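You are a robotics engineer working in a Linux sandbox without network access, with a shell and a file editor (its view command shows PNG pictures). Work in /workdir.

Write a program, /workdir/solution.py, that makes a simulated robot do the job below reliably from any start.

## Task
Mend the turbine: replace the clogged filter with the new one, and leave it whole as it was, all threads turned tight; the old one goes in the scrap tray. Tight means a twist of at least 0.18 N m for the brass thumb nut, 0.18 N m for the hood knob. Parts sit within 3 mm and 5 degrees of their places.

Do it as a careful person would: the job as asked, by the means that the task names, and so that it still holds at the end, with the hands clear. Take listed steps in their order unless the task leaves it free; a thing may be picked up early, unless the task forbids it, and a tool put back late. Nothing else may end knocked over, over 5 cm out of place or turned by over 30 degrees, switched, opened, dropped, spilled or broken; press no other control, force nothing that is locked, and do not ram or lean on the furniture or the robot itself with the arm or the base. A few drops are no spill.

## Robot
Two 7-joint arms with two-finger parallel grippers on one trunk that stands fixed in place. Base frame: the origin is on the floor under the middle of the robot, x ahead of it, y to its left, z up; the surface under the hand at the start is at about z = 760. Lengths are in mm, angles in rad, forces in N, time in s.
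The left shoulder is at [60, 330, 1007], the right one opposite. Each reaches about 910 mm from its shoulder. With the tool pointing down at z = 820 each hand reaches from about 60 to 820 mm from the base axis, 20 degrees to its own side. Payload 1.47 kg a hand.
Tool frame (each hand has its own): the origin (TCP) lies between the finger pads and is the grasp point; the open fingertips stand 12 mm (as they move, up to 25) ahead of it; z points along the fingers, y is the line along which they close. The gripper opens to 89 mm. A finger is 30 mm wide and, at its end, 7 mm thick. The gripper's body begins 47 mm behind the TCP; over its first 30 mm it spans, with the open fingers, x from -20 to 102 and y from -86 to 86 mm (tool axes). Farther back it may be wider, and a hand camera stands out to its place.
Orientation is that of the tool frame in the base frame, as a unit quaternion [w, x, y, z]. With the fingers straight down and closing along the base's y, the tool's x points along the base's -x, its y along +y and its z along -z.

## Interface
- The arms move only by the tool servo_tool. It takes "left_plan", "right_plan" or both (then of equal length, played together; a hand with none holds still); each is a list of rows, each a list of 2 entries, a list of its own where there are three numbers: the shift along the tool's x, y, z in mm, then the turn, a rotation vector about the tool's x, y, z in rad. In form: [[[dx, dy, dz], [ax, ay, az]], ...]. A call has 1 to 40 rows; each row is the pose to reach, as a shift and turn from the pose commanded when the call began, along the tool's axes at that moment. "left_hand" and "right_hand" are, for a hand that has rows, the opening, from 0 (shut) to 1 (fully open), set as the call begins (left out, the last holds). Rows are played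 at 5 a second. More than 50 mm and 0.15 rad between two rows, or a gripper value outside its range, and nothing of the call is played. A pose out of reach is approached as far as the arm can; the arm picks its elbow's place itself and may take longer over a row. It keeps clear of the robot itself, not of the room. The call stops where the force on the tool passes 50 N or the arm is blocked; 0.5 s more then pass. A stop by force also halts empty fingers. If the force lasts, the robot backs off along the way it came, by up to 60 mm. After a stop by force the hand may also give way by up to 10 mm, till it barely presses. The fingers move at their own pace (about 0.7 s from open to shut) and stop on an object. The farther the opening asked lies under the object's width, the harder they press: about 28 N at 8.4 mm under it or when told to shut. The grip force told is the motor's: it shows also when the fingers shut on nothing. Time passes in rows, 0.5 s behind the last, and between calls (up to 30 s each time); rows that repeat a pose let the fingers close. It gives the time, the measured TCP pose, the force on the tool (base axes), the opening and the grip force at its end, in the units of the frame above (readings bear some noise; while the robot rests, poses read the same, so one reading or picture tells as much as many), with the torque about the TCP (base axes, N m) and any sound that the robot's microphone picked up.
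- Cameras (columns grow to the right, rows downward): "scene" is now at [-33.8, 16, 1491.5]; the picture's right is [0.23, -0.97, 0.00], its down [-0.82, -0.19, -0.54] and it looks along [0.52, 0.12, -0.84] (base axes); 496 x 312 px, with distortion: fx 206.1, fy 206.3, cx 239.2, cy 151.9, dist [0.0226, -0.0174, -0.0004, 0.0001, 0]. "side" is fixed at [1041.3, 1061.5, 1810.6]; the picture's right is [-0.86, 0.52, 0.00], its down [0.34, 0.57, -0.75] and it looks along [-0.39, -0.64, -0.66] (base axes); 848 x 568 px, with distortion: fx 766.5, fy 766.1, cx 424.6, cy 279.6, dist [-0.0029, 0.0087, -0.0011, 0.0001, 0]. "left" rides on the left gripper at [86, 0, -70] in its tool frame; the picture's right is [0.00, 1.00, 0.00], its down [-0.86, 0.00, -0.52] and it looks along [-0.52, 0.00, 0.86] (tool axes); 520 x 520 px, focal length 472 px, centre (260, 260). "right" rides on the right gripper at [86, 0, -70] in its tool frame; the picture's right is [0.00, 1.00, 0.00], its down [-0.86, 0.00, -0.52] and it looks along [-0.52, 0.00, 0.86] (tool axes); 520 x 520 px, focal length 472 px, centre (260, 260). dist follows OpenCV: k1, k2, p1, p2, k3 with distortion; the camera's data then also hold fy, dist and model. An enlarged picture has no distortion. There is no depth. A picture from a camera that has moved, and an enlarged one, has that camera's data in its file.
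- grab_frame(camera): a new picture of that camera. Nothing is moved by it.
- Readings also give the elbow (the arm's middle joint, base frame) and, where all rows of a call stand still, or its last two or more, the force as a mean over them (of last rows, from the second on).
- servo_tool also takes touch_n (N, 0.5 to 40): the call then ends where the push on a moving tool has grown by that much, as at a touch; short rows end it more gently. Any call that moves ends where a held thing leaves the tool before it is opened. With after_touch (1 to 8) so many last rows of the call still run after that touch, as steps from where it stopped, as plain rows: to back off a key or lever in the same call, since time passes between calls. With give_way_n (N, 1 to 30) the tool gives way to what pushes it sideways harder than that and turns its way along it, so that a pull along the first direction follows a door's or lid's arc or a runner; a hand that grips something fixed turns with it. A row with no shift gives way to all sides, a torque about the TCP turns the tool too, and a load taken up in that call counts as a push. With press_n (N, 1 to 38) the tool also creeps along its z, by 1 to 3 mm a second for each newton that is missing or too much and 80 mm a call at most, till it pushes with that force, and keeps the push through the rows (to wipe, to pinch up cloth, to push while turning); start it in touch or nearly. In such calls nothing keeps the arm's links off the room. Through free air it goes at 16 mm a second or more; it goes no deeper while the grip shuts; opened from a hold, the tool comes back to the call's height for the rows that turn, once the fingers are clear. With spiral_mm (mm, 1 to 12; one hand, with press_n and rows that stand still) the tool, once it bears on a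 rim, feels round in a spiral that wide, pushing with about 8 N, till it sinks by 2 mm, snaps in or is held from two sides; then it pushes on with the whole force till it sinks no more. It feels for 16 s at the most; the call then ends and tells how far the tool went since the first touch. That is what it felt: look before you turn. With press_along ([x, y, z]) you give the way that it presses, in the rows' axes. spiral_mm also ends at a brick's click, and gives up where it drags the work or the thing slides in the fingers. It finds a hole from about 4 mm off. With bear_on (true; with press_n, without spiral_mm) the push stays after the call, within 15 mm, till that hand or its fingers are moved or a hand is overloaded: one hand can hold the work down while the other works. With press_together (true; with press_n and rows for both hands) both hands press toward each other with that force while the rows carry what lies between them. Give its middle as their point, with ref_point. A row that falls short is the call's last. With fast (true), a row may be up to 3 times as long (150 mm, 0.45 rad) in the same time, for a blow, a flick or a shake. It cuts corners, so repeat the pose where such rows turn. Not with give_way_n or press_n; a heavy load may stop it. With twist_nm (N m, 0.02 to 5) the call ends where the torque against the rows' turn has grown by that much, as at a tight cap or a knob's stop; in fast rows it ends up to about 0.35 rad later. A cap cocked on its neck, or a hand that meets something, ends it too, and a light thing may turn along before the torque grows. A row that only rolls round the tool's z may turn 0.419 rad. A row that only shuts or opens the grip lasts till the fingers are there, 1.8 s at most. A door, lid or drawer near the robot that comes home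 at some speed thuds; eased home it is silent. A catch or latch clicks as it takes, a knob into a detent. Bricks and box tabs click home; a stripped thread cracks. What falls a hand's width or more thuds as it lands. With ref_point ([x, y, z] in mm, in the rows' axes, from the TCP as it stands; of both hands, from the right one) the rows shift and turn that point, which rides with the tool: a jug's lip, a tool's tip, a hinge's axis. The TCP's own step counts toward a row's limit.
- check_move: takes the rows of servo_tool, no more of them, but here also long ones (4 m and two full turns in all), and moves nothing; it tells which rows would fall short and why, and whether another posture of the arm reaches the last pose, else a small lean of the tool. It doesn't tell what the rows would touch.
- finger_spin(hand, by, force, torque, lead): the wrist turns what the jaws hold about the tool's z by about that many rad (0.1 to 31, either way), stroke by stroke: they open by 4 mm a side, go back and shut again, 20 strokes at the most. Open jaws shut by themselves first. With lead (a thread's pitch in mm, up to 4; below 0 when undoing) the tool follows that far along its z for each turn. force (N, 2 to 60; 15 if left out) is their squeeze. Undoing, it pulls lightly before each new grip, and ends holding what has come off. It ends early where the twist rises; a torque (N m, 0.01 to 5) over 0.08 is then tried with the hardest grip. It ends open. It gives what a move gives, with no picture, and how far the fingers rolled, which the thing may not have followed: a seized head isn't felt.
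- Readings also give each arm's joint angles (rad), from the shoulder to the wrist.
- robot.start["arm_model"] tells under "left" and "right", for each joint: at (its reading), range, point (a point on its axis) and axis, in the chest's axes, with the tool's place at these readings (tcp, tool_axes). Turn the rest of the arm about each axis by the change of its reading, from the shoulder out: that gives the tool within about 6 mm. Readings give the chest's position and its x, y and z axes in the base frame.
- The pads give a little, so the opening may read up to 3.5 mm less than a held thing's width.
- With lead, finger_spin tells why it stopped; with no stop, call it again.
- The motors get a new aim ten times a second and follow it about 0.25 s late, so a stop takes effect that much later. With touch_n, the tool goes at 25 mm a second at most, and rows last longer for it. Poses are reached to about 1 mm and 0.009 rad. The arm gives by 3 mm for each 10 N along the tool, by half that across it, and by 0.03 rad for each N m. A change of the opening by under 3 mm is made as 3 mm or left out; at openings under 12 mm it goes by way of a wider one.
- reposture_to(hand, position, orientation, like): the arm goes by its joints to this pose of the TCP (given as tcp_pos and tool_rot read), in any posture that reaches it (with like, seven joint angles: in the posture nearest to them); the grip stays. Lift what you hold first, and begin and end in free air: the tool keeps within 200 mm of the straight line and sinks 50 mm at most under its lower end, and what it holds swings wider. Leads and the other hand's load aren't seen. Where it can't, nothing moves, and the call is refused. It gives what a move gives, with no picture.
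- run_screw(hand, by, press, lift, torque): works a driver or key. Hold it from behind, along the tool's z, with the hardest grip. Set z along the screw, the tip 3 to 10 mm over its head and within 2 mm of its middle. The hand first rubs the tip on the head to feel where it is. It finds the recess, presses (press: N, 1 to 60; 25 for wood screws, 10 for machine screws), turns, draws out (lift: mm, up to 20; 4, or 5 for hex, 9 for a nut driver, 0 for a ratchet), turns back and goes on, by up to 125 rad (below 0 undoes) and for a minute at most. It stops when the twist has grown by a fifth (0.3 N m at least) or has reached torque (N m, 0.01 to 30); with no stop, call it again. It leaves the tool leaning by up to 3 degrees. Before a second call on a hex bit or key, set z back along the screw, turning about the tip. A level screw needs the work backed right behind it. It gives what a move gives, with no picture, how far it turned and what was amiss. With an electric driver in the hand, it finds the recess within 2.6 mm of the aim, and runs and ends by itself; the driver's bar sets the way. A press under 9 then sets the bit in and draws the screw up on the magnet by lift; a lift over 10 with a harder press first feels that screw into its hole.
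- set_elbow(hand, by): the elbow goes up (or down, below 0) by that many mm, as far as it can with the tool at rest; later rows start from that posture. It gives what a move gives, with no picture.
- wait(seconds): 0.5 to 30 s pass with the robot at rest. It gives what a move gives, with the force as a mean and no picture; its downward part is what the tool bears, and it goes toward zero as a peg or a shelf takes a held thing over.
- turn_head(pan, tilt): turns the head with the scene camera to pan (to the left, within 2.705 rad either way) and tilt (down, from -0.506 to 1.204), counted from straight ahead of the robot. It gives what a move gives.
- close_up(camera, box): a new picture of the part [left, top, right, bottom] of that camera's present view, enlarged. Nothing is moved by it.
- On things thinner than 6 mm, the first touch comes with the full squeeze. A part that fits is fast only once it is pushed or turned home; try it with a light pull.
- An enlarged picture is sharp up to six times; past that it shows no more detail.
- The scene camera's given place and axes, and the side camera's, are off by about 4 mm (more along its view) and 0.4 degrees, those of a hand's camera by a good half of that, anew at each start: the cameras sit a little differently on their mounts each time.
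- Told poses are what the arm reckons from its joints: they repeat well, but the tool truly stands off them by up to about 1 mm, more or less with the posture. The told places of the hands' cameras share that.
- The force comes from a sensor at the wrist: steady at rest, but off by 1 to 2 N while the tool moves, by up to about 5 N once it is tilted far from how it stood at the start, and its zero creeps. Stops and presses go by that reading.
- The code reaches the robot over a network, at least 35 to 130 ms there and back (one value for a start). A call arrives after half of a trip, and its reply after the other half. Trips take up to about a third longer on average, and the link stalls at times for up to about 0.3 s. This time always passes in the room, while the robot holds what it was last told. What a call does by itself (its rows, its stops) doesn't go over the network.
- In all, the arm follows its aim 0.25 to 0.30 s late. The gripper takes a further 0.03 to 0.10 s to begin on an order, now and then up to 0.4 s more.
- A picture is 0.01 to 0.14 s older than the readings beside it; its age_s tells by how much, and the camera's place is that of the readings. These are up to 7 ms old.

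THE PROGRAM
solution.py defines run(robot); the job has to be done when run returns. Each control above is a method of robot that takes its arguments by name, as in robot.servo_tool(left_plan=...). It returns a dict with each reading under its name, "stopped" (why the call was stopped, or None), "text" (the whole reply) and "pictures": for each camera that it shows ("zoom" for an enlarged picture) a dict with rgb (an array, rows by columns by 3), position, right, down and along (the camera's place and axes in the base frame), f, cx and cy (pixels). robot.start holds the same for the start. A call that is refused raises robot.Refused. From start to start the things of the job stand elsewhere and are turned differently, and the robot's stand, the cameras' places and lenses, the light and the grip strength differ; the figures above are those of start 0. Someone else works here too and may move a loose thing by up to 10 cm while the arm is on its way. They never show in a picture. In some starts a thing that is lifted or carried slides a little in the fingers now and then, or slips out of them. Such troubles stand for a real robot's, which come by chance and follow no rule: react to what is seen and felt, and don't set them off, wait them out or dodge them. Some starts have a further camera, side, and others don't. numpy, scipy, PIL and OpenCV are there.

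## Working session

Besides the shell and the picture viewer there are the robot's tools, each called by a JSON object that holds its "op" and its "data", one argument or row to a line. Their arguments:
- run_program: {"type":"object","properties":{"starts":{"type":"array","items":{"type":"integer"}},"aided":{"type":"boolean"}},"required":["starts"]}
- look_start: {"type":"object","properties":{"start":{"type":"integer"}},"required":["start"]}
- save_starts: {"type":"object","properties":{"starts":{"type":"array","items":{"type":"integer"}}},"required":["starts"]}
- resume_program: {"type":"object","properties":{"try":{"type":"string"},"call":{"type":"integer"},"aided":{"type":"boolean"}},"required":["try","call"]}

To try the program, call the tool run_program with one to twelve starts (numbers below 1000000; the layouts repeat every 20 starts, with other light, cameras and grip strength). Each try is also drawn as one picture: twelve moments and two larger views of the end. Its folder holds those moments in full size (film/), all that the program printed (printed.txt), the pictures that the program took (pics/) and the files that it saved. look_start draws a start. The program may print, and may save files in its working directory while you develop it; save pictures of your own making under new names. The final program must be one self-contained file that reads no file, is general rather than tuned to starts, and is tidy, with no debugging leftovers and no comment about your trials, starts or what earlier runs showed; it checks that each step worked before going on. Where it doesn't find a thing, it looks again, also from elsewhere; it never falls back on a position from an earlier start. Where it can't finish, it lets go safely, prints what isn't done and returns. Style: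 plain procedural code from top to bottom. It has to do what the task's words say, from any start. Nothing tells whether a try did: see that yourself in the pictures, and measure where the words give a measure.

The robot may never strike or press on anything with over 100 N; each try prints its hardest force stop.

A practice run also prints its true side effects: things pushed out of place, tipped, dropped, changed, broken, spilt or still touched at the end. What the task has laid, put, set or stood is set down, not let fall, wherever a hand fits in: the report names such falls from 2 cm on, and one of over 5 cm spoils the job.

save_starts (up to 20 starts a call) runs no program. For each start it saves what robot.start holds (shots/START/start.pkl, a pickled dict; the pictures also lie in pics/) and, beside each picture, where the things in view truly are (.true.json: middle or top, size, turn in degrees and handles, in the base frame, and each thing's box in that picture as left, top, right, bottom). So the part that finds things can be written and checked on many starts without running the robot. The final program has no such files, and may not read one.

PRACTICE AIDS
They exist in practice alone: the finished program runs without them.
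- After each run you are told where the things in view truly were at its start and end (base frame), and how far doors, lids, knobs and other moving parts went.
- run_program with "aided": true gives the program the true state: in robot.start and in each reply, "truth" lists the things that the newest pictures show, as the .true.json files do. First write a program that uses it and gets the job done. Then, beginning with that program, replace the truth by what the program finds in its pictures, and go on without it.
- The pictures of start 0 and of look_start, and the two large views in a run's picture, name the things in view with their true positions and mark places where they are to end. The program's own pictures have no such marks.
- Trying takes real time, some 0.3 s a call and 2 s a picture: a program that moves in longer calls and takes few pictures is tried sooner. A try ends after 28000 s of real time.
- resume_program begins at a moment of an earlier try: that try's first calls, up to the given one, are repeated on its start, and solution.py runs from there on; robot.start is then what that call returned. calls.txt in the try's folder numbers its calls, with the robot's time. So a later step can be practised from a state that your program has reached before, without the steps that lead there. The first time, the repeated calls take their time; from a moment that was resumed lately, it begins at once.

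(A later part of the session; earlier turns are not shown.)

```bash
cd /workdir; ls; wc -l src/*; cat src/a_head.py src/b_see.py
```

```text
__pycache__
dev
g_scene.png
old
pics
runs
shots
solution.py
src
start0
v1.png
v2.png
  113 src/a_head.py
  277 src/b_see.py
  345 src/c_arm.py
  215 src/d_find.py
  343 src/e_job.py
 1293 total
"""Mend the spray turbine: swap its clogged filter for the new one.

One hand takes the stack apart (knob, hood, nut, plate, filter), parks the parts on bare table, stands the old
filter in the scrap tray and builds the stack up again on the new filter. Things are found by fitting their
outlines to the edges in a picture. A part that slips or is moved is looked for, stood up and taken again.
Lengths are in mm, angles in rad, places in the base frame.
"""
from itertools import product

import cv2
import numpy as np
from scipy.ndimage import distance_transform_edt, label
from scipy.optimize import least_squares
from scipy.sparse import csr_matrix
from scipy.sparse.csgraph import dijkstra
from scipy.spatial import cKDTree
from scipy.spatial.transform import Rotation

UP = np.array([0.0, 0.0, 1.0])
TABLE, TRAY_FLOOR, DECK, STUD_TIP, RACK_TOP = 760.0, 764.0, 835.0, 942.0, 970.0
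SHOULDERS = {'left': np.array([60.0, 330.0]), 'right': np.array([60.0, -330.0])}
CAMERA = np.array([86.0, 0.0, -70.0])  # this and the next two in the tool's axes
FINGERTIPS = np.array([(-15, 0, 25), (15, 0, 25)])
BODY = np.array([(-20, 0, -28), (-36, 0, -47), (-53, 0, -75), (103, 0, -47)])  # corners that come lowest in a lean
PADS = 19.0  # how far ahead of the TCP a part is gripped
FULL_OPENING = 89.0
HOVER = 18.0  # how high a part is carried over the table
LEANS = (-1.35, 0.75)  # how far the tool may lean, camera up and camera down
EASY_REACH = 690.0  # how far from its shoulder a hand works upright over the table
TWIST = 0.3  # N m, well over the 0.18 that counts as tight

# Turned shapes as corners (radius, level), from the underside round the outside to the top.
FILTER = [(16, 0), (27.55, 0), (27.85, 1.2), (27.85, 41.6), (27.85, 44.3), (27.55, 45), (16.4, 45), (16, 43.2)]
PLATE = [(4.5, 0), (27.75, 0), (27.75, 3), (11.9, 3), (11.9, 12.5), (11.4, 14), (4.5, 14)]
NUT = [(5.28, 0), (13.6, 0), (13.6, 12.8), (5.28, 12.8)]
HOOD = [(4.3, 80.5), (34.8, 80.5), (35.8, 0), (37.5, 0), (37.05, 84.15), (19.8, 84.15), (19.8, 96.65), (18.95, 99),
        (3.62, 99)]
KNOB = [(3.6, 0), (14.6, 0), (14.45, 13.9), (10.95, 17), (0, 17)]
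STUD_END = [(0, -8), (3, -8), (3, -1), (2, 0), (0, 0)]
HOOD_AND_KNOB = HOOD[:-1] + [(radius, level + 99) for radius, level in KNOB[1:]]

# seat: level of the foot when fitted; waist: how high over its foot it is gripped, and its width there;
# tilts: the ways it can come to rest; even: it looks the same either way up; thread: the length of its thread.
STANDING, LYING, PROPPED, INVERTED = 0.0, np.pi / 2, 2.47, np.pi
PARTS = {
    'old filter': dict(shape=FILTER, seat=839.0, waist=(39.5, 55.7), tilts=(STANDING, LYING), even=True),
    'new filter': dict(shape=FILTER, seat=839.0, waist=(39.5, 55.7), tilts=(STANDING, LYING), even=True, colour='grey'),
    'plate': dict(shape=PLATE, seat=884.0, waist=(10.0, 23.4), tilts=(STANDING, INVERTED), colour='grey'),
    'nut': dict(shape=NUT, seat=898.0, waist=(7.5, 27.5), tilts=(STANDING, LYING), even=True, colour='brass',
                pitch=1.25, thread=9.0),
    'hood': dict(shape=HOOD, seat=835.0, waist=(91.0, 39.6), tilts=(STANDING, LYING, INVERTED, PROPPED), colour='grey'),
    'knob': dict(shape=KNOB, seat=934.0, waist=(8.0, 29.3), tilts=(STANDING, LYING, INVERTED), colour='red',
                 pitch=1.0, thread=6.0),
}

# Straight edges of the other things, about their own middles.
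CASE_EDGES = [(-59, -79, 834), (59, -79, 834), (59, 79, 834), (-59, 79, 834), (-59, -79, 834)]
TRAY_EDGES = [(-54, -49, 785), (54, -49, 785), (54, 49, 785), (-54, 49, 785), (-54, -49, 785)]
LEAFLET_EDGES = [(96, -210, 761), (-96, -210, 761), (52, -210, 1025), (52, 210, 1025), (-96, 210, 761),
                 (-96, -210, 761)]

S = {}  # what is known of the arm and of the bench


class Setback(Exception):
    """A step did not work as it should."""
#DEV-BEGIN
import pickle, time, copy, sys
INJECT = 0; DEV = {}
LOG = open('log.txt', 'w'); REC = []; SNAP = {}
np.set_printoptions(suppress=True, precision=2, linewidth=250)
TRUE = {'old filter': 'clogged filter', 'new filter': 'new filter', 'plate': 'filter plate', 'nut': 'brass thumb nut', 'hood': 'filter hood', 'knob': 'hood knob', 'case': 'spray turbine'}
def note(*a):
    print('#%d %.0fs' % (S.get('calls', 0), S['reading']['clock']), *[round(float(x), 2) if isinstance(x, (float, np.floating)) else x for x in a], file=LOG, flush=True)
def truth(name):
    for t in S.get('truth', []):
        if t['name'] == TRUE.get(name) and 'centre' in t:
            return 'TRUE %s tilt %s z %s' % (t['centre'], t['tilt'], t['foot_top_z'])
    return ''
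def record(tag, name, pic, result, support, **more):
    REC.append(dict(call=pic['call'], tag=tag, name=name, result=np.array(result), support=support, pose=measured(), mount=S['mount'].copy(), truth=S.get('truth'), stud=np.array(S.get('stud', 0)), head=pic.get('head'), **more))
    pickle.dump(REC, open('records.pkl', 'wb'))
    note(tag, name, 'pic', pic['call'], np.array(result), 'support', support, truth(name))
def dump():
    pickle.dump((SNAP, S.get('map')), open('snap.pkl', 'wb'))
class Spy:
    def __init__(self, robot): self.robot, self.start, self.Refused = robot, robot.start, robot.Refused
    def __getattr__(self, name):
        def call(**kw):
            SNAP[S.get('calls', 0)] = copy.deepcopy({k: v for k, v in S.items() if k not in ('robot', 'reading', 'map', 'head view', 'truth')})
            if INJECT and 'rng' not in DEV:
                DEV['rng'] = np.random.default_rng(int(self.start['pictures']['scene']['rgb'].sum()))
                DEV['steps'] = set(DEV['rng'].choice(np.arange(1, 11), INJECT, replace=False).tolist())
            if INJECT and name == 'servo_tool' and S['held'] and S.get('step') in DEV['steps'] and len(kw) == 1 and len(kw[S['hand'] + '_plan']) > 7 and sys._getframe(2).f_code.co_name == 'follow':
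                DEV['steps'].discard(S['step']); key = S['hand'] + '_plan'; plan = kw[key]; k = int(DEV['rng'].integers(0, len(plan) - 2))
                self.robot.servo_tool(**{key: plan[:k + 1]})
                back = Rotation.from_rotvec(plan[k][1]).inv()
                rest = [[back.apply(np.subtract(p[0], plan[k][0]) * 0.5).tolist(), [0, 0, 0]] for p in plan[k + 1:k + 3]]
                self.robot.servo_tool(**{key: rest, S['hand'] + '_hand': min((S['width'] + 12) / 89, 1.0)})
                r = dict(self.robot.servo_tool(**{key: [[[0, 0, 0], [0, 0, 0]]]}), stopped='the thing left the tool'); S['calls'] += 3
                note('INJECTED', S['held'], 'row', k, 'of', len(plan), r[S['hand'] + '_tcp_pos'])
                return r
            r = getattr(self.robot, name)(**kw); S['calls'] = S.get('calls', 0) + 1
            if r.get('pictures'):
                S['truth'] = r.get('truth', [])
                for p in r['pictures'].values(): p['call'] = S['calls']
            if name in ('servo_tool', 'finger_spin', 'wait') and 'hand' in S:
                h = S['hand']
                extra = {k: v for k, v in r.items() if not k.startswith(('left', 'right', 'chest', 'head', 'text', 'pictures', 'truth', 'clock', 'stopped', 'arm_model'))}
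                print('   #%d %.0fs' % (S['calls'], r['clock']), name[:5], {k: v for k, v in kw.items() if not k.endswith(('plan', 'hand'))} or '', r[h + '_tcp_pos'], 'j7 %.2f' % r[h + '_joint angles'][6], 'F', r[h + '_ft_force'], 'Tz', r[h + '_wrist_torque'][2], 'w', r[h + '_width'], (r['stopped'] or '')[:120], extra or '', file=LOG, flush=True)
            return r
        return call
#DEV-END


# ---------------------------------------------------------------- shapes
# The place of a part is (x, y, z of its middle, tilt of its axis, bearing toward which its top is tilted).

def radius_of(shape):
    return max(radius for radius, _ in shape)


def height_of(shape):
    return max(level for _, level in shape)


def girth_of(shape):
    """The level and the width of a shape's widest stretch."""
    levels = [level for radius, level in shape if radius > radius_of(shape) - 0.6]
    return (min(levels) + max(levels)) / 2, 2 * radius_of(shape)


def rise_of(shape, tilt):
    """How high the middle of a tilted shape is over its lowest point."""
    return max(radius * abs(np.sin(tilt)) + (height_of(shape) / 2 - level) * np.cos(tilt) for radius, level in shape)


def axis_of(place):
    tilt, bearing = place[..., 3], place[..., 4]
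    return np.stack([np.sin(tilt) * np.cos(bearing), np.sin(tilt) * np.sin(bearing), np.cos(tilt)], -1)


def standing(shape, foot):
    return np.r_[foot + height_of(shape) / 2 * UP, STANDING, 0.0]


def around(xy, radius, *levels):
    """Points on level circles."""
    angles = np.arange(12) * np.pi / 6
    return np.array([[xy[0] + radius * np.cos(a), xy[1] + radius * np.sin(a), z] for a in angles for z in levels])


def shell(shape, place):
    """Points on the rims of a turned shape."""
    rims = np.vstack([around((0, 0), radius, level) for radius, level in shape])
    return place[:3] + Rotation.from_euler('yz', place[3:]).apply(rims - height_of(shape) / 2 * UP)


def grid(centre, span, step):
    axes = [c + s * np.arange(-np.ceil(w / s), np.ceil(w / s) + 1) for c, w, s in np.broadcast(centre, span, step)]
    return np.stack(np.meshgrid(*axes, indexing='ij'), -1).reshape(-1, len(axes))


def turned_outline(shape, feet, axes, eye, count=36):
    """Rims and flanks of a turned shape at many places: points, tangents, and which of them the eye sees."""
    corners = np.array(shape, float)
    bore = max(corners[0, 0], corners[-1, 0])
    sides = np.roll(corners, -1, 0) - corners
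    axes = np.broadcast_to(axes, feet.shape)
    high = ((eye - feet) * axes).sum(1, keepdims=True)
    toward = eye - feet - high * axes
    far = np.linalg.norm(toward, axis=1, keepdims=True) + 1e-6
    curves = []
    for (radius, level), after, before in zip(corners, sides, np.roll(sides, 1, 0)):
        angle = (np.arange(count) + 0.5) * 2 * np.pi / count
        faces = [side[1] * (far * np.cos(angle) - radius) > side[0] * (high - level) for side in (after, before)]
        if radius <= bore:
            seen = faces[0 if level == corners[0, 1] else 1] & (radius > 0)
        elif before[0] * after[1] > before[1] * after[0]:
            seen = faces[0] | faces[1]
        else:
            seen = faces[0] & faces[1]
        curves.append(np.broadcast_arrays(angle, radius, level, seen, False))
        if abs(after[0]) < 0.5 and after[1] > 5:
            dots = count // 4 if abs(axes[0, 2]) > 0.85 else int(count * after[1] / height_of(shape))
            angle = np.arccos(np.minimum(radius / far, 1)) * np.repeat([-1, 1], dots)
            along = np.tile(np.arange(dots) + 0.5, 2) / dots
            curves.append(np.broadcast_arrays(angle, radius + after[0] * along, level + after[1] * along,
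                                              far > radius, True))
    columns = [np.hstack(column) for column in zip(*curves)]
    angle, radius, level, seen, flank = (column[:, columns[3].any(0)] for column in columns)
    x, y = radius * np.cos(angle), radius * np.sin(angle)
    mouth = corners[:, 1].argmin()  # the corners up to this one lie in a hollow
    hollow = np.isin(radius, corners[:mouth + 1, 0]) & (mouth > 0)
    seen &= ~hollow | (high < 0)
    for disc_radius, disc_level in corners[corners[:, 0] > bore]:
        share = (disc_level - level) / (high - level + 1e-9)
        beside = np.hypot(x + share * (far - x), y - share * y) > disc_radius - 0.1
        seen &= np.where(hollow, ~beside, beside | (radius == bore)) | (share <= 0) | (share > 1)
    basis = np.stack([toward / far, np.cross(axes, toward / far), axes], 1)
    tangents = np.stack([-y / radius * ~flank, x / radius * ~flank, flank], -1)
    return feet[:, None] + np.stack([x, y, level], -1) @ basis, tangents @ basis, seen


def straight_outline(edges, places, count=24):
    """The same for a chain of straight edges at many places (x, y, turn)."""
    corners = np.array(edges, float)
    ways = np.diff(corners, axis=0)
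    points = (corners[:-1, None] + ways[:, None] * ((np.arange(count) + 0.5) / count)[:, None]).reshape(-1, 3)
    tangents = np.repeat(ways / np.linalg.norm(ways, axis=1, keepdims=True), count, 0)
    turns = Rotation.from_rotvec(-places[:, 2:] * UP).as_matrix()
    return points @ turns + (places * [1, 1, 0])[:, None], tangents @ turns, np.ones((len(places), len(points)), bool)


# ---------------------------------------------------------------- fitting outlines to pictures

def project(pic, points):
    offset = np.asarray(points, float) - pic['position']
    scale = pic['f'] / np.maximum(offset @ pic['along'], 1.0)
    return np.stack([pic['cx'] - 0.5 + scale * (offset @ pic['right']),
                     pic['cy'] - 0.5 + scale * (offset @ pic['down'])], -1)


def sample(image, pixels):
    pixels = pixels.astype(np.float32)
    return cv2.remap(image, pixels[..., 0], pixels[..., 1], cv2.INTER_LINEAR)


def log_colour(pic):
    """Logarithms of red, green and blue, with the picture's brightness and colour cast taken out."""
    logs = np.log(cv2.GaussianBlur(pic['rgb'].astype(np.float32), (0, 0), 1.3) + 12)
    brightness = logs.mean(2, keepdims=True)
    return logs - np.median(logs - brightness, (0, 1)) - np.median(brightness)


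def colour_mask(pic, colour):
    red, green, blue = np.moveaxis(log_colour(pic), -1, 0)
    masks = {'blue': blue - red > 0.4, 'red': (red - green > 0.3) & (red + blue - 2 * green > 0.3),
             'brass': np.minimum(red, green) - blue > 0.35}
    masks['grey'] = ~(masks['red'] | masks['blue'] | masks['brass'])
    return masks[colour].astype(np.float32)


def coloured_patch(pic, colour, level, size, near, span):
    """The middle of the fullest square of this colour at this level, and how full it is."""
    cells = grid([*near[:2], level], (span, span, 0), 5.0)
    side = round(len(cells) ** 0.5)
    plan = sample(colour_mask(pic, colour), project(pic, cells.reshape(side, side, 3)))
    share = cv2.blur(plan, (size // 5, size // 5), borderType=cv2.BORDER_CONSTANT)
    return cells[share.argmax(), :2], share.max()


def edge_field(pic, blur):
    """For each pixel the doubled direction of its edge, as a vector whose length tells how clear the edge is."""
    key = ('edges', round(2 * np.log2(max(blur, 1.0))))
    if key not in pic:
        blur = 2 ** (key[1] / 2)
        smooth = cv2.GaussianBlur(16 * np.sqrt(pic['rgb'].astype(np.float32) + 4), (0, 0), blur)
        du, dv = (cv2.Sobel(smooth, -1, *order) * blur / 8 for order in ((1, 0), (0, 1)))
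        uu, vv, uv = (du * du).mean(2), (dv * dv).mean(2), (du * dv).mean(2)
        strength = np.sqrt(uu + vv)
        gain = (0.6 + 0.4 * strength / (strength + 12)) / (uu + vv + 1)
        pic[key] = np.dstack([(uu - vv) * gain, 2 * uv * gain]).astype(np.float32)
    return pic[key]


def edge_support(pic, outline, blur):
    """For each outline, about the share of it that lies along edges of the picture."""
    points, tangents, seen = outline
    pixels = project(pic, points)
    du, dv = np.moveaxis(project(pic, points + 0.2 * tangents) - pixels, -1, 0)
    shown = seen & (pixels > 1).all(-1) & (pixels < np.subtract(pic['rgb'].shape[1::-1], 2)).all(-1)
    field = sample(edge_field(pic, blur), pixels)
    length = np.hypot(du, dv) + 1e-6
    match = (field[..., 0] * (dv * dv - du * du) - field[..., 1] * 2 * du * dv) / length
    return (match * shown).sum(1) / np.maximum((length * shown).sum(1), 0.7 * (length * seen).sum(1) + 1e-6)


def fit(pic, model, centre, span, step, weight=None):
    """Search the model's parameters from coarse to fine; return the best ones and their support.

    The weight, if given, tells beforehand how plausible each guess is."""
    step = np.broadcast_to(step, len(centre)).astype(float)
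    depth = np.linalg.norm(model(np.array([centre], float))[0][0].mean(0) - pic['position'])
    guesses = grid(centre, span, step)
    while True:
        support = weight(guesses) if weight else np.ones(len(guesses))
        pixels = step[0] * pic['f'] / depth
        plausible = np.flatnonzero(support)
        for first in range(0, len(plausible), 1500):
            batch = plausible[first:first + 1500]
            support[batch] *= edge_support(pic, model(guesses[batch]), pixels / 2)
        best = guesses[np.argsort(-support)[:60]]
        if pixels < 0.5:
            return best[0], support.max()
        step = step / 2
        neighbours = best[:, None] + grid(0, step * (np.asarray(span) > 0), step)
        guesses = np.unique(neighbours.reshape(-1, len(step)).round(6), axis=0)


def fit_upright(pic, shape, near, span, rise=0.0):
    """The foot of an upright turned shape, up to span beside near and up to rise over or under it."""
    step = min(span / 4, radius_of(shape) / 7)
    return fit(pic, lambda feet: turned_outline(shape, feet, UP, pic['position']), near, (span, span, rise), step)


def fit_floating(pic, shape, near, span):
    """The foot of an upright turned shape whose distance is told by its size."""
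    middle = near + height_of(shape) / 2 * UP - pic['position']
    ray = middle / np.linalg.norm(middle)
    basis = np.array([pic['right'], np.cross(ray, pic['right']), ray])
    step = radius_of(shape) / 20
    best, support = fit(pic, lambda shifts: turned_outline(shape, near + shifts @ basis, UP, pic['position']),
                        np.zeros(3), (span, span, 8), (step, step, 4))
    return near + best @ basis, support


def fit_straight(pic, edges, near, span, turn_span):
    """Place and turn of a thing with straight edges."""
    step = min(span / 4, 6.0)
    size = np.abs(np.array(edges)[:, :2]).max()
    return fit(pic, lambda places: straight_outline(edges, places), near, (span, span, turn_span),
               (step, step, step / size))


def fit_resting(pic, name, near, span):
    """The place of a part that rests on the bench in any of its ways, up to span from near."""
    part, shape = PARTS[name], PARTS[name]['shape']
    taken = [(place[:2], radius_of(PARTS[other]['shape'])) for other, place in S['loose'].items() if other != name]
    tint = np.ones(pic['rgb'].shape[:2], np.float32)
    if 'colour' in part and span > 50:  # a close view shows too little else to judge colours by
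        size = radius_of(shape) * pic['f'] / np.linalg.norm(np.r_[near[:2], TABLE] - pic['position'])
        share = cv2.GaussianBlur(colour_mask(pic, part['colour']), (0, 0), size / 2)
        tint = np.clip(5 * share - (2.5 if part['colour'] == 'grey' else 0.5), 0, 1)

    def places(guesses):
        levels = surface(guesses[:, :2]) + rise_of(shape, tilt)
        return np.c_[guesses[:, :2], levels, np.full(len(guesses), tilt), guesses[:, 2]]

    def model(guesses):
        middles = places(guesses)
        axes = axis_of(middles)
        return turned_outline(shape, middles[:, :3] - height_of(shape) / 2 * axes, axes, pic['position'])

    def weight(guesses):
        spots = guesses[:, :2]
        free = [np.linalg.norm(spots - xy, axis=1) > r + 4 for xy, r in taken + [(S['stud'], 6)]]
        free += [spots[:, 0] > S['edge'], spots[:, 0] < S['racks'], ~within(spots, S['leaflet'], (70, 210))]
        column, row = np.round(project(pic, places(guesses)[:, :3])).astype(int).T
        shown = (column >= 0) & (column < tint.shape[1]) & (row >= 0) & (row < tint.shape[0])
        nearness = 1 - 0.0015 * np.linalg.norm(spots - near[:2], axis=1)
        return np.all(free + [shown], 0) * tint[row * shown, column * shown] * nearness

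    best, best_support = None, -1.0
    for tilt in part['tilts']:
        step = min(span / 5, radius_of(shape) / (5 if STANDING < tilt < INVERTED else 7))
        spans = (span, span, np.pi * (STANDING < tilt < INVERTED))
        guess, support = fit(pic, model, (*near[:2], 0.0), spans, (step, step, 0.2), weight)
        note('      tilt', tilt, guess, support) #DEV
        if support > 1.15 * best_support:
            best, best_support = places(guess[None])[0], support
        if support > 0.6 and tilt == STANDING:
            break
    if part.get('even') and axis_of(best) @ axis_of(S['loose'][name]) < -0.1:
        best[3:] = np.pi - best[3], best[4] + np.pi
    return best, best_support


def fit_held(pic, pose, name):
    """The middle of an upright part between the fingers, in the tool's axes, and its pitch toward the camera."""
    shape, axes = PARTS[name]['shape'], attitude(pose)
    height = height_of(shape)
    top = np.array([S['grip'][0][0], 0, S['grip'][0][2] - height / 2])
    ray = (top - CAMERA) / np.linalg.norm(top - CAMERA)
    basis = np.array([[ray[2], 0, -ray[0]], [0, 1, 0], ray])

    def in_tool(guesses):
        pitch = guesses[:, 3]
        axis = np.stack([np.sin(pitch), 0 * pitch, -np.cos(pitch)], -1)
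        return top + guesses[:, :3] @ basis - height * axis, axis

    def model(guesses):
        feet, part_axes = in_tool(guesses)
        return turned_outline(shape, pose[:3] + feet @ axes.T, part_axes @ axes.T, pic['position'])

    pitch = np.clip(S['grip'][1], -0.3, 0.3)
    best, support = fit(pic, model, (0, 0, 0, pitch), (10, 0.8, 12, 0.36), (0.8, 0.8, 3.0, 0.06))
    foot, axis = in_tool(best[None])
    record('held', name, pic, np.r_[best[:3] @ basis, best[3]], support, foot=pose[:3] + axes @ foot[0], axis=axes @ axis[0]) #DEV
    return (foot[0] + height / 2 * axis[0], best[3]), support
```

```bash
cd /workdir; cat src/c_arm.py
```

```text
# ---------------------------------------------------------------- the arm
# A pose is (x, y, z, bearing, lean about x, lean about y) of a tool that points down; the bearing is the
# direction in which its camera stands out.

def leaning(position, bearing, lean=0.0):
    return np.r_[position, bearing, -lean * np.sin(bearing), lean * np.cos(bearing)]


def raised(pose, by):
    return pose + [0, 0, by, 0, 0, 0]


def turned(pose, by):
    return pose + [0, 0, 0, by, 0, 0]


def attitude(pose):
    turn = Rotation.from_rotvec([pose[4], pose[5], 0]) * Rotation.from_rotvec(pose[3] * UP)
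    return turn.as_matrix() * [1, -1, -1]


def heading(place):
    """The bearing at which the wrist is in the middle of its travel."""
    x, y = place[:2] - SHOULDERS[S['hand']]
    return np.arctan2(y, x)


def stretch(xy):
    return np.linalg.norm(xy - SHOULDERS[S['hand']], axis=-1)


def stud_pose(z, turn=0.0):
    return leaning([*S['stud'], z], heading(S['stud']) + turn)


def spare_reach(pose):
    """How much farther the arm could stretch or fold at this pose."""
    wrist = pose[:3] - 247 * attitude(pose)[:, 2]
    out = stretch(wrist[:2])
    return min(649 - np.hypot(out - 76, wrist[2] - 1007), out - 180)


def facing(spot, bearing, distance):
    """A pose that points at the spot from this far off: from straight above, or aslant if the arm is too short."""
    poses = [np.r_[spot, bearing, leaning(spot, heading(spot), -lean)[4:]] for lean in np.linspace(0, 0.8, 17)]
    for pose in poses:
        pose[:3] -= distance * attitude(pose)[:, 2]
    return max(poses, key=lambda pose: min(spare_reach(pose), 12))


def lowest(pose, corners):
    return pose[2] + (corners @ attitude(pose)[2]).min()


def reading(name):
    return S['reading'][S['hand'] + '_' + name]


def measured():
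    position = np.array(reading('tcp_pos'), float)
    turn = Rotation.from_quat(np.roll(reading('tool_rot'), -1)).as_matrix() * [1, -1, -1]
    lean = np.cross(UP, turn[:, 2]) / np.sinc(np.arccos(min(turn[2, 2], 1.0)) / np.pi)
    bearing = (Rotation.from_rotvec(-lean) * Rotation.from_matrix(turn)).as_rotvec()[2]
    rough = heading(position) + reading('joint angles')[6] * (1 if S['hand'] == 'left' else -1)
    return np.r_[position, bearing + 2 * np.pi * round((rough - bearing) / (2 * np.pi)), lean[:2]]


def use_hand(hand):
    S['hand'] = hand
    S['pose'] = measured()


def move(*goals, step=40.0, settle=0, **options):
    """Go through the goals on straight lines. False if a touch, a twist or the arm's length ended the move early."""
    path = [S['pose']]
    for goal in goals:
        way = goal - path[-1]
        rows = int(max(np.linalg.norm(way[:3]) / step, np.linalg.norm(way[3:]) / 0.14)) + 1
        path += list(np.linspace(path[-1], goal, rows + 1)[1:])
    path += path[-1:] * settle
    for first in range(1, len(path), 40):
        start, poses = S['pose'], path[first:first + 40]
        back = attitude(start).T
        plan = [[(back @ (pose - start)[:3]).tolist(), Rotation.from_matrix(back @ attitude(pose)).as_rotvec().tolist()]
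                for pose in poses]
        S['reading'] = S['robot'].servo_tool(**{S['hand'] + '_plan': plan}, **options)
        stop, reached = S['reading']['stopped'], measured()
        S['pose'] = poses[-1].copy()
        short = np.linalg.norm((reached - S['pose'])[:3]) > 6
        if stop and "row's line" in stop and np.allclose(np.delete(start, 2), np.delete(poses[-1], 2), atol=0.01):
            S['pose'][2] = reached[2]
        elif stop or short or 'spiral_mm' in options:
            S['pose'] = reached
        elif 'press_n' in options:
            S['pose'][2] = reached[2]
        elif not options:
            S['pose'] += (reached - S['pose']) * [0.5, 0.5, 0.5, 0.3, 0.3, 0.3]
        check_hold()
        if stop and not {'touch_n', 'twist_nm', 'spiral_mm'} & set(options):
            raise Setback('the arm was stopped: ' + stop)
        if stop or short:
            return False
    return True


def held_place(pose):
    middle, pitch = S['grip']
    x, y, z = attitude(pose) @ [np.sin(pitch), 0, -np.cos(pitch)]
    return np.r_[pose[:3] + attitude(pose) @ middle, np.arctan2(np.hypot(x, y), z), np.arctan2(y, x)]


def held_foot(pose):
    """The level of the held part's lowest point."""
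    place = held_place(pose)
    return place[2] - rise_of(PARTS[S['held']]['shape'], place[3])


def check_hold():
    name = S['held']
    if name and (reading('width') < S['width'] - 6 or 'left the tool' in (S['reading']['stopped'] or '')):
        S['held'] = None
        if name not in S['stack']:
            below = held_place(S['pose'])[:2]
            S['loose'][name] = standing(PARTS[name]['shape'], np.r_[below, surface(below)])
        raise Setback('the %s slipped from the fingers' % name)


def set_fingers(opening):
    move(S['pose'], **{S['hand'] + '_hand': min(opening / FULL_OPENING, 1.0)})


def feel_to(z, force=3.0, step=2.0):
    """Go straight up or down to z; True if the tool met something on the way."""
    return not move(raised(S['pose'], z - S['pose'][2]), step=step, touch_n=force)


def spin(by, pitch, torque):
    """Turn a threaded part stroke by stroke (clockwise if by is positive); return why that ended, if it did."""
    lead = pitch if by > 0 else -pitch
    S['reading'] = S['robot'].finger_spin(hand=S['hand'], by=by, force=15, torque=torque, lead=lead)
    S['pose'] = measured()
    return S['reading']['stopped'] or ''


# ---------------------------------------------------------------- the cameras

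def camera_axes(pic):
    return np.c_[pic['right'], pic['down'], pic['along']]


def with_mount(pic, mount):
    """The picture with its camera shifted and turned by the mount's error, given in the camera's axes."""
    axes = camera_axes(pic)
    right, down, along = (axes @ Rotation.from_rotvec(mount[3:]).as_matrix()).T
    return dict(pic, position=pic['position'] + axes @ mount[:3], right=right, down=down, along=along)


def enlarge(camera, view, size, points):
    pixels = project(view, points)
    low = np.clip(pixels.min(0), 0, np.subtract(size, 40))
    high = np.clip(pixels.max(0), low + 40, size)
    return S['robot'].close_up(camera=camera, box=np.r_[low, high].round().astype(int).tolist())['pictures']['zoom']


def hand_picture(points=None):
    """A picture of the hand camera, enlarged to these points if any are given."""
    if points is None:
        pic = S['robot'].grab_frame(camera=S['hand'])['pictures'][S['hand']]
    else:
        pose = measured()
        axes = attitude(pose)
        view = dict(position=pose[:3] + axes @ CAMERA, right=axes[:, 1], down=axes @ [-0.857, 0, -0.515],
                    along=axes @ [-0.515, 0, 0.857], f=472, cx=260, cy=260)
        pic = enlarge(S['hand'], view, (520, 520), points)
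    return with_mount(pic, S['mount'])


def head_picture(points):
    """A picture of the head camera, enlarged to these points."""
    view = S['head view']
    pic = enlarge('scene', view, view['rgb'].shape[1::-1], points)
    pic['head'] = np.array(S['head shift']) #DEV
    return dict(pic, position=pic['position'] + np.r_[S['head shift'], 0])


def turn_head(pan, tilt):
    S['reading'] = S['robot'].turn_head(pan=float(pan), tilt=tilt)
    S['head view'] = S['robot'].grab_frame(camera='scene')['pictures']['scene']


# ---------------------------------------------------------------- keeping clear of things

def placed(points, place):
    return Rotation.from_rotvec(place[2] * UP).apply(points) + [place[0], place[1], 0]


def within(xy, place, half_sides):
    cos, sin = np.cos(place[2]), np.sin(place[2])
    return (abs((xy - place[:2]) @ [[cos, -sin], [sin, cos]]) < half_sides).all(-1)


def surface(xy):
    """The level of the table, the tray or the turbine at these places."""
    level = np.where(within(xy, S['tray'], (54, 49)), TRAY_FLOOR, TABLE)
    level = np.where(within(xy, np.r_[S['stud'], S['case turn']], (60, 80)), DECK, level)
    distance = np.linalg.norm(xy - S['stud'], axis=-1)
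    for name in S['stack']:
        for radius, height in PARTS[name]['shape']:
            level = np.maximum(level, (distance < radius) * (PARTS[name]['seat'] + height))
    return level


def obstacles(skip=None):
    """Points on the upper sides of all that stands on the bench."""
    board = grid([-22, 0, 0], (74, 210, 0), (9.25, 15, 1))
    board[:, 2] = TABLE + (board[:, 0] + 96) * 265 / 148
    case = np.r_[grid([0, 0, DECK], (60, 80, 0), 10), grid([0, 88, 812], (12, 6, 0), 6)]
    clouds = [placed(board, S['leaflet']), placed(case, [*S['stud'], S['case turn']]),
              straight_outline(TRAY_EDGES, S['tray'][None], 12)[0][0],
              grid([S['racks'], 0, RACK_TOP], (0, 900, 0), 15), around(S['stud'], 4, 900, STUD_TIP)]
    places = {name: standing(PARTS[name]['shape'], np.r_[S['stud'], PARTS[name]['seat']]) for name in S['stack']}
    clouds += [shell(PARTS[name]['shape'], place) for name, place in {**places, **S['loose']}.items() if name != skip]
    return np.vstack(clouds)


def clearance(pose, points, opening, held=None):
    """The least distance from the points to the gripper and its load, taken as boxes that reach far up."""
    half = opening / 2
    boxes = [(-15, 15, half + 8, 25), (-15, 15, half + 15, 11), (-17, 17, half + 26, -5), (-20, 20, half + 41, -28),
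             (-36, 36, 47, -47), (0, 103, 16, -47), (-53, 0, 13, -75), (-48, 48, 48, -130)]
    if held:
        shape, (middle, pitch) = PARTS[held]['shape'], S['grip']
        boxes.append((middle[0] - rise_of(shape, pitch + LYING), middle[0] + rise_of(shape, pitch - LYING),
                      radius_of(shape), middle[2] + rise_of(shape, pitch)))
    x, y, z = ((points - pose[:3]) @ attitude(pose)).T
    back, front, side, depth = np.array(boxes, float).T[..., None]
    gaps = np.maximum([np.maximum(back - x, x - front), abs(y) - side, z - depth], 0)
    return np.linalg.norm(gaps, axis=0).min()


def follow(path):
    """Go along the path, higher where something stands in its way."""
    points = obstacles()
    for pose in path:
        while clearance(pose, points, reading('width'), S['held']) < 12 or lowest(pose, BODY) < TABLE + 12:
            pose[2] += 4
    levels = np.pad(path[:, 2], 1, mode='edge')
    end = path[-1].copy()
    path[:, 2] = np.max([levels[:-2], levels[1:-1], levels[2:]], 0)
    if not move(*path, end, step=30.0 if S['held'] else 45.0, settle=1):
        raise Setback('the arm fell short')


def travel(goal):
    way = goal - S['pose']
    follow(np.linspace(S['pose'], goal, int(max(np.linalg.norm(way[:2]) / 25, np.linalg.norm(way[3:]) / 0.13)) + 2))


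def route(start, goal):
    """A short way across the bench that keeps to bare table, away from its edges and from other things."""
    spots, room = S['map'][:, :2], S['map'][:, 2]
    for name, place in S['loose'].items():
        room = np.minimum(room, np.linalg.norm(spots - place[:2], axis=1) - radius_of(PARTS[name]['shape']))
    risk = 1 + np.clip(radius_of(PARTS[S['held']]['shape']) + 45 - room, 0, 60) / 15
    risk += 10 * (within(spots, S['tray'], (70, 65)) | (spots[:, 0] < S['edge'] + 30) | (stretch(spots) > EASY_REACH))
    tree = cKDTree(spots)
    here, there = tree.query_pairs(28, output_type='ndarray').T
    costs = np.linalg.norm(spots[here] - spots[there], axis=1) * (risk[here] + risk[there])
    first, last = tree.query([start, goal])[1]
    onward = dijkstra(csr_matrix((costs, (here, there)), [len(spots)] * 2), False, last, True)[1]
    cells = [first]
    while cells[-1] != last:
        cells.append(onward[cells[-1]])
    return np.vstack([start, spots[cells[1:-1]], goal])


def carry(goal):
    """Take the held part to the goal close over bare table, where it would come to no harm if it fell."""
    spots = route(held_place(S['pose'])[:2], held_place(goal)[:2])
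    path = np.linspace(S['pose'], goal, max(len(spots), int(np.linalg.norm((goal - S['pose'])[3:]) / 0.13) + 2))
    for pose, share in zip(path[1:-1], np.linspace(0, len(spots) - 1, len(path))[1:]):
        pose[:2] += [np.interp(share, range(len(spots)), column) for column in spots.T] - held_place(pose)[:2]
        pose[2] += TABLE + HOVER - held_foot(pose)
    follow(path)


def roomiest(name, poses, costs):
    """Which of these poses leaves most room to open the fingers round the part, less its cost; and that room."""
    points = obstacles(skip=name)
    distances = np.linalg.norm(points[:, :2] - poses[0][:2], axis=1)
    points = points[distances <= max(330, distances.min())]
    rooms = [min(clearance(pose, points, S['width'] + 14), spare_reach(raised(pose, 60))) for pose in poses]
    turns = [abs(pose[3] - heading(pose)) for pose in poses]
    best = np.argmax(np.minimum(rooms, 25) + 8 * np.minimum(rooms, 5) - 1.5 * np.array(turns) - costs)
    return best, rooms[best]


def plan_grip(name, place, endwise=False):
    """Choose the grip for a resting part; return its pose and the room round the gripper.

    A lying part that is hemmed in is taken endwise, by its faces, so that it can be laid somewhere else."""
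    shape, axis, upright = PARTS[name]['shape'], axis_of(place), place[3] == STANDING
    height, bottom = height_of(shape), place[2] - rise_of(shape, place[3])
    level, S['width'] = (height / 2, height) if endwise else PARTS[name]['waist'] if upright else girth_of(shape)
    turns = np.linspace(-2.6, 2.6, 27)
    if STANDING < place[3] < INVERTED:
        turns = (place[4] - heading(place) + np.array([0, np.pi]) + endwise * np.pi / 2) % (2 * np.pi) - np.pi
    poses, grips, costs = [], [], []
    for turn, lean, shift in product(turns[abs(turns) < 2.7], np.arange(-7, 6) * 0.15, (0, -7, 7)):
        pose = leaning(place[:3] + (level - height / 2) * axis, heading(place) + turn, lean)
        axes = attitude(pose)
        pose[:3] += axes @ [shift, 0, -PADS]
        pose[2] += max(bottom + (level - 6 if upright else 1.5) - lowest(pose, FINGERTIPS), 0)
        if lowest(pose, BODY) > bottom + 4 and (abs(lean) < 0.5 or not upright) and (lean > -0.5 or abs(turn) < 1.3):
            pitch = -0.55 if endwise else np.arctan2(axis @ axes[:, 0], -axis @ axes[:, 2])
            askew = abs(lean) if upright or endwise else abs(pitch + np.clip(-pitch, -1.2, 0.6))
            poses.append(pose)
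            grips.append(((place[:3] - pose[:3]) @ axes, pitch))
            costs.append(2 * abs(shift) + 50 * askew)
    best, room = roomiest(name, poses, costs)
    if room < 1.5 and place[3] == LYING and height < 70 and not endwise:
        return plan_grip(name, place, endwise=True)
    S['grip'] = grips[best]
    return poses[best], room


def pose_for(spot, bearing):
    """The pose that stands the held part on this spot, as nearly upright as the tool can lean there."""
    middle, pitch = S['grip']
    for lean in np.linspace(np.clip(-pitch, *LEANS), 0, 28):
        pose = leaning(spot + rise_of(PARTS[S['held']]['shape'], pitch + lean) * UP, bearing, lean)
        pose[:3] -= attitude(pose) @ middle
        if lowest(pose, BODY) > spot[2] - 4:
            break
    return raised(pose, max(spot[2] + 4 - lowest(pose, BODY), 0))


def plan_release(spot):
    """The pose for standing the held part on this spot, and the room round the gripper."""
    widest = 1.0 if S['grip'][1] > 0.5 else 2.6
    poses = [pose_for(spot, heading(spot) + turn) for turn in np.linspace(-widest, widest, 27)]
    best, room = roomiest(S['held'], poses, 0.0)
    return poses[best], room
```

```bash
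cd /workdir; cat src/d_find.py
```

```text
# ---------------------------------------------------------------- finding things

def park(hand):
    """Take the hand up and aside, out of the head camera's view."""
    use_hand(hand)
    aside = np.array([270.0, 520.0 if hand == 'left' else -520.0, 1200.0])
    up = raised(S['pose'], max(1060.0 - S['pose'][2], 0.0))
    while spare_reach(up) < 10 and up[2] > S['pose'][2]:
        up[2] -= 5
    move(up, leaning(aside, heading(aside)))


def map_bare_table():
    """Map the even surface that the tray stands on: for each cell, how far it extends all round."""
    cells = grid([S['tray'][0], S['tray'][1] - 50, TABLE], (260, 520, 0), 4.0).reshape(131, -1, 3)
    pic = head_picture(cells.reshape(-1, 3))
    colour = sample(log_colour(pic) + 9, project(pic, cells))
    near_tray = abs(np.linalg.norm(cells[..., :2] - S['tray'][:2], axis=2) - 95) < 10
    colour -= np.median(colour[near_tray], 0)
    brightness = colour.mean(2)
    slope = cv2.morphologyEx(brightness, cv2.MORPH_GRADIENT, np.ones((3, 3)))
    even = (np.linalg.norm(colour - brightness[..., None], axis=2) < 0.07) & (abs(brightness) < 0.35) & (slope < 0.12)
    regions = label(cv2.morphologyEx(cv2.medianBlur(even.astype(np.uint8), 3), cv2.MORPH_OPEN, np.ones((3, 3))))[0]
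    table = regions == np.bincount(regions[near_tray & (regions > 0)], minlength=2)[1:].argmax() + 1
    extent = 4 * distance_transform_edt(np.pad(table[1:-1, 1:-1], 1))
    S['map'] = np.dstack([cells[..., :2], extent])[::3, ::3].reshape(-1, 3)
    S['edge'] = cells[extent > 12][:, 0].min() - 12


def survey():
    """Find the turbine, the tray, the leaflet stand and the new filter with the head camera."""
    for pan, tilt in ((0.1, 0.9), (-0.3, 0.8), (0.5, 0.8), (0.1, 0.6), (0.1, 1.1)):
        turn_head(pan, tilt)
        pic = head_picture(around((500, 0), 600, TABLE))
        case, blue = coloured_patch(pic, 'blue', 820, 150, (500, 0), 400)
        tray, red = coloured_patch(pic, 'red', 772, 100, (500, 0), 500)
        if blue < 0.35 or red < 0.7:
            continue
        pic = head_picture(around(case, 130, TABLE, 950))
        stack, stack_support = fit_upright(pic, HOOD_AND_KNOB, np.r_[case, DECK], 50)
        S['stud'] = stack[:2]
        S['case turn'] = fit_straight(pic, CASE_EDGES, [*S['stud'], 0], 5, 1.6)[0][2]
        S['racks'] = S['stud'][0] + 145
        pic = head_picture(around(tray, 110, TABLE))
        S['tray'], tray_support = fit_straight(pic, TRAY_EDGES, [*tray, 0], 8, 0.8)
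        beside = S['stud'] + [0, 390]
        pic = head_picture(around(beside, 300, TABLE, 1030))
        S['leaflet'], leaflet_support = fit_straight(pic, LEAFLET_EDGES, [*beside, 0], 150, 0.4)
        pic = head_picture(around(S['stud'], 270, TABLE, 800))
        spare, filter_support = fit_upright(pic, FILTER, np.r_[S['stud'], TABLE], 300)
        S['loose']['new filter'] = standing(FILTER, spare)
        note('survey', S['stud'], stack_support, S['case turn'], 'tray', S['tray'], tray_support, 'leaflet', S['leaflet'], leaflet_support, 'filter', spare, filter_support) #DEV
        if min(stack_support, tray_support, leaflet_support, filter_support) > 0.35:
            return map_bare_table()
    raise Setback('the turbine, the tray, the leaflet and the new filter were not all seen')


def calibrate():
    """Work out how the hand camera truly sits from views of the knob; False if too few of them showed it."""
    seen_by_head = S['stud']
    sight_stud()
    seat, sights = PARTS['knob']['seat'], []
    for aside, ahead, z, turn in ((0, 0, 1045, -2.1), (0, 0, 990, -2.1), (0, 0, 990, 0), (45, 0, 1020, 0),
                                  (-45, 0, 1020, 0), (0, -40, 1000, 0), (0, 0, 1045, 0), (0, 0, 1045, 2.1),
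                                  (0, 0, 990, 2.1)):
        pose = stud_pose(z, turn)
        pose[:3] += attitude(pose) @ [ahead, aside, 0]
        if spare_reach(pose) < 5:
            continue
        travel(pose)
        pic = hand_picture(around(S['stud'], 27, seat - 2, seat + 19))
        foot, support = fit_floating(pic, KNOB, np.r_[S['stud'], seat], 10)
        record('calib', 'knob', pic, foot, support) #DEV
        if support > 0.4:
            sights.append((pic, (foot + 14 * UP - pic['position']) @ camera_axes(pic)))
    if len(sights) < 5:
        return False

    def misses(guess):
        errors = []
        for pic, seen in sights:
            view = with_mount(pic, guess[:6])
            due = ([*guess[6:], seat + 14] - view['position']) @ camera_axes(view)
            errors += [*(due[:2] - seen[:2] * due[2] / seen[2]) / 0.15, (due[2] - seen[2]) / (0.004 * seen[2])]
        return np.r_[errors, guess[:3] / 3, guess[3:6] / 0.005]

    result = least_squares(misses, np.r_[np.zeros(6), S['stud']], loss='soft_l1', x_scale='jac')
    S['mount'], S['stud'] = result.x[:6], result.x[6:]
    note('mount', S['mount'][:3], S['mount'][3:] * 1000, 'stud', S['stud'], 'res', result.fun[:-6]) #DEV
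    shift = S['stud'] - seen_by_head
    if np.linalg.norm(shift) < 25:
        S['head shift'] = shift
        for place in (S['tray'], S['leaflet'], S['map'], S['loose']['new filter']):
            place[..., :2] += shift
    return True


def sight_stud():
    """Renew the turbine's place by its case, then by the stud's tip or the knob on it; True if that was seen."""
    set_fingers(FULL_OPENING)
    for turn in (0.0, -1.2, 1.2, 0.0):
        travel(stud_pose(1045.0, turn))
        pic = hand_picture()
        case, support = fit_straight(pic, CASE_EDGES, [*S['stud'], S['case turn']], 120, 0.7)
        record('case', 'case', pic, case, support) #DEV
        if support < 0.3:
            continue
        moved = np.linalg.norm(case[:2] - S['stud'])
        S['stud'], S['case turn'] = case[:2], case[2]
        if moved > 25:
            continue
        travel(stud_pose(995.0, turn))
        pic = hand_picture(around(case, 24, 925, 958))
        if 'knob' in S['stack']:
            place, support = fit_floating(pic, KNOB, np.r_[S['stud'], PARTS['knob']['seat'] + 2], 10)
        else:
            place, support = fit_upright(pic, STUD_END, np.r_[S['stud'], STUD_TIP], 4)
        record('tip', 'knob' if 'knob' in S['stack'] else 'tip', pic, place, support) #DEV
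        if support > 0.35:
            S['stud'] = place[:2]
            return True
    return False


def sight_on_stud(name):
    """The foot of a part that is on the stud, at whatever height; None if it is not there."""
    shape, seat = PARTS[name]['shape'], PARTS[name]['seat']
    play = max(shape[-1][0] - 4, 1.5)
    rise = min((STUD_TIP - seat) / 2, 12.0 if radius_of(shape) > 20 else 24.0)
    for turn in (0.0, 1.2, -1.2):
        travel(stud_pose(995.0, turn))
        pic = hand_picture(around(S['stud'], radius_of(shape) + play + 4, seat, seat + 2 * rise + height_of(shape)))
        foot, support = fit_upright(pic, shape, np.r_[S['stud'], seat + rise], max(play, 2.0), rise + 3)
        record('top', name, pic, foot, support) #DEV
        if support > 0.36:
            return foot
    return None


def look_down(name, spot, turn):
    """Look for the part round this spot with the hand camera, in the part of its view beyond the fingers."""
    bearing = heading(spot) + turn
    beyond = spot[:2] + 55 * np.array([np.cos(bearing), np.sin(bearing)])
    set_fingers(FULL_OPENING)
    travel(facing(np.r_[beyond, surface(spot[:2])], bearing, 240))
    pic = hand_picture()
    place, support = fit_resting(dict(pic, rgb=pic['rgb'][:370]), name, spot, 135)
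    record('far', name, pic, place, support, near=S['loose'][name]) #DEV
    return place, support


def scan_bench(name, spots):
    """The places along the bench where the head camera best sees the part."""
    park(S['hand'])
    sightings = []
    for spot in spots:
        pic = head_picture(around(spot, 190, TABLE, TABLE + 100))
        sightings.append(fit_resting(pic, name, spot, 150))
        record('scan', name, pic, *sightings[-1]) #DEV
    return [place for place, support in sorted(sightings, key=lambda sighting: -sighting[1])[:2] if support > 0.2]


def hover_over(name, place):
    """Look closely at a place, from other sides too if the part seems half hidden; True if the part is there."""
    shape = PARTS[name]['shape']
    size = np.hypot(radius_of(shape), height_of(shape) / 2)
    for bearing in (plan_grip(name, place)[0][3], *(heading(place) + np.array([0, 2.1, -2.1]))):
        S['loose'][name] = place
        bottom = surface(place[:2])
        travel(facing(np.r_[place[:2], bottom], bearing, 2 * size + 35))
        pic = hand_picture(around(place, size + 10, bottom, place[2] + size / 2))
        place, support = fit_resting(pic, name, place, 14)
        record('near', name, pic, place, support) #DEV
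        if support > 0.43 and np.linalg.norm((place - S['loose'][name])[:3]) < 8:
            S['loose'][name] = place
            return True
        if support < 0.27:
            break
    return False


def search(name):
    """Find a loose part, first round its last known place, then along the bench."""
    last = S['loose'][name]
    bench = [S['stud'] + [-10, aside] for aside in (0, -240, 240, -480, -720)]
    for stage in ('near', 'scan', 'sweep'):
        if stage == 'near':
            views = [(last, turn) for turn in (0.0, 0.0, 2.1, -2.1)]
        elif stage == 'scan':
            views = [(spot, turn) for spot in scan_bench(name, bench) for turn in (0.0, 1.5)]
        else:
            views = [(spot, turn) for spot in bench for turn in (0.0, 2.1)]
        for spot, turn in views:
            if stretch(spot[:2]) < EASY_REACH + 150:
                place, support = look_down(name, spot, turn)
                if support > (0.3 if stage == 'sweep' else 0.18) and hover_over(name, place):
                    return
                S['loose'][name] = last
    raise Setback('the %s was not found' % name)


def gauge_held():
    """See how the held part sits in the fingers; False if it is not nearly upright in them."""
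    name, pose = S['held'], measured()
    if abs(S['grip'][1]) > 0.5:
        return False
    shape = PARTS[name]['shape']
    x, y, z = held_place(pose)[:3]
    pic = hand_picture(around((x, y), radius_of(shape) + 8, z - height_of(shape) / 2 - 6, z + height_of(shape) / 2 + 3))
    grip, support = fit_held(pic, pose, name)
    if support > 0.3:
        S['grip'] = grip
    return support > 0.3 and abs(grip[1]) < 0.2
```

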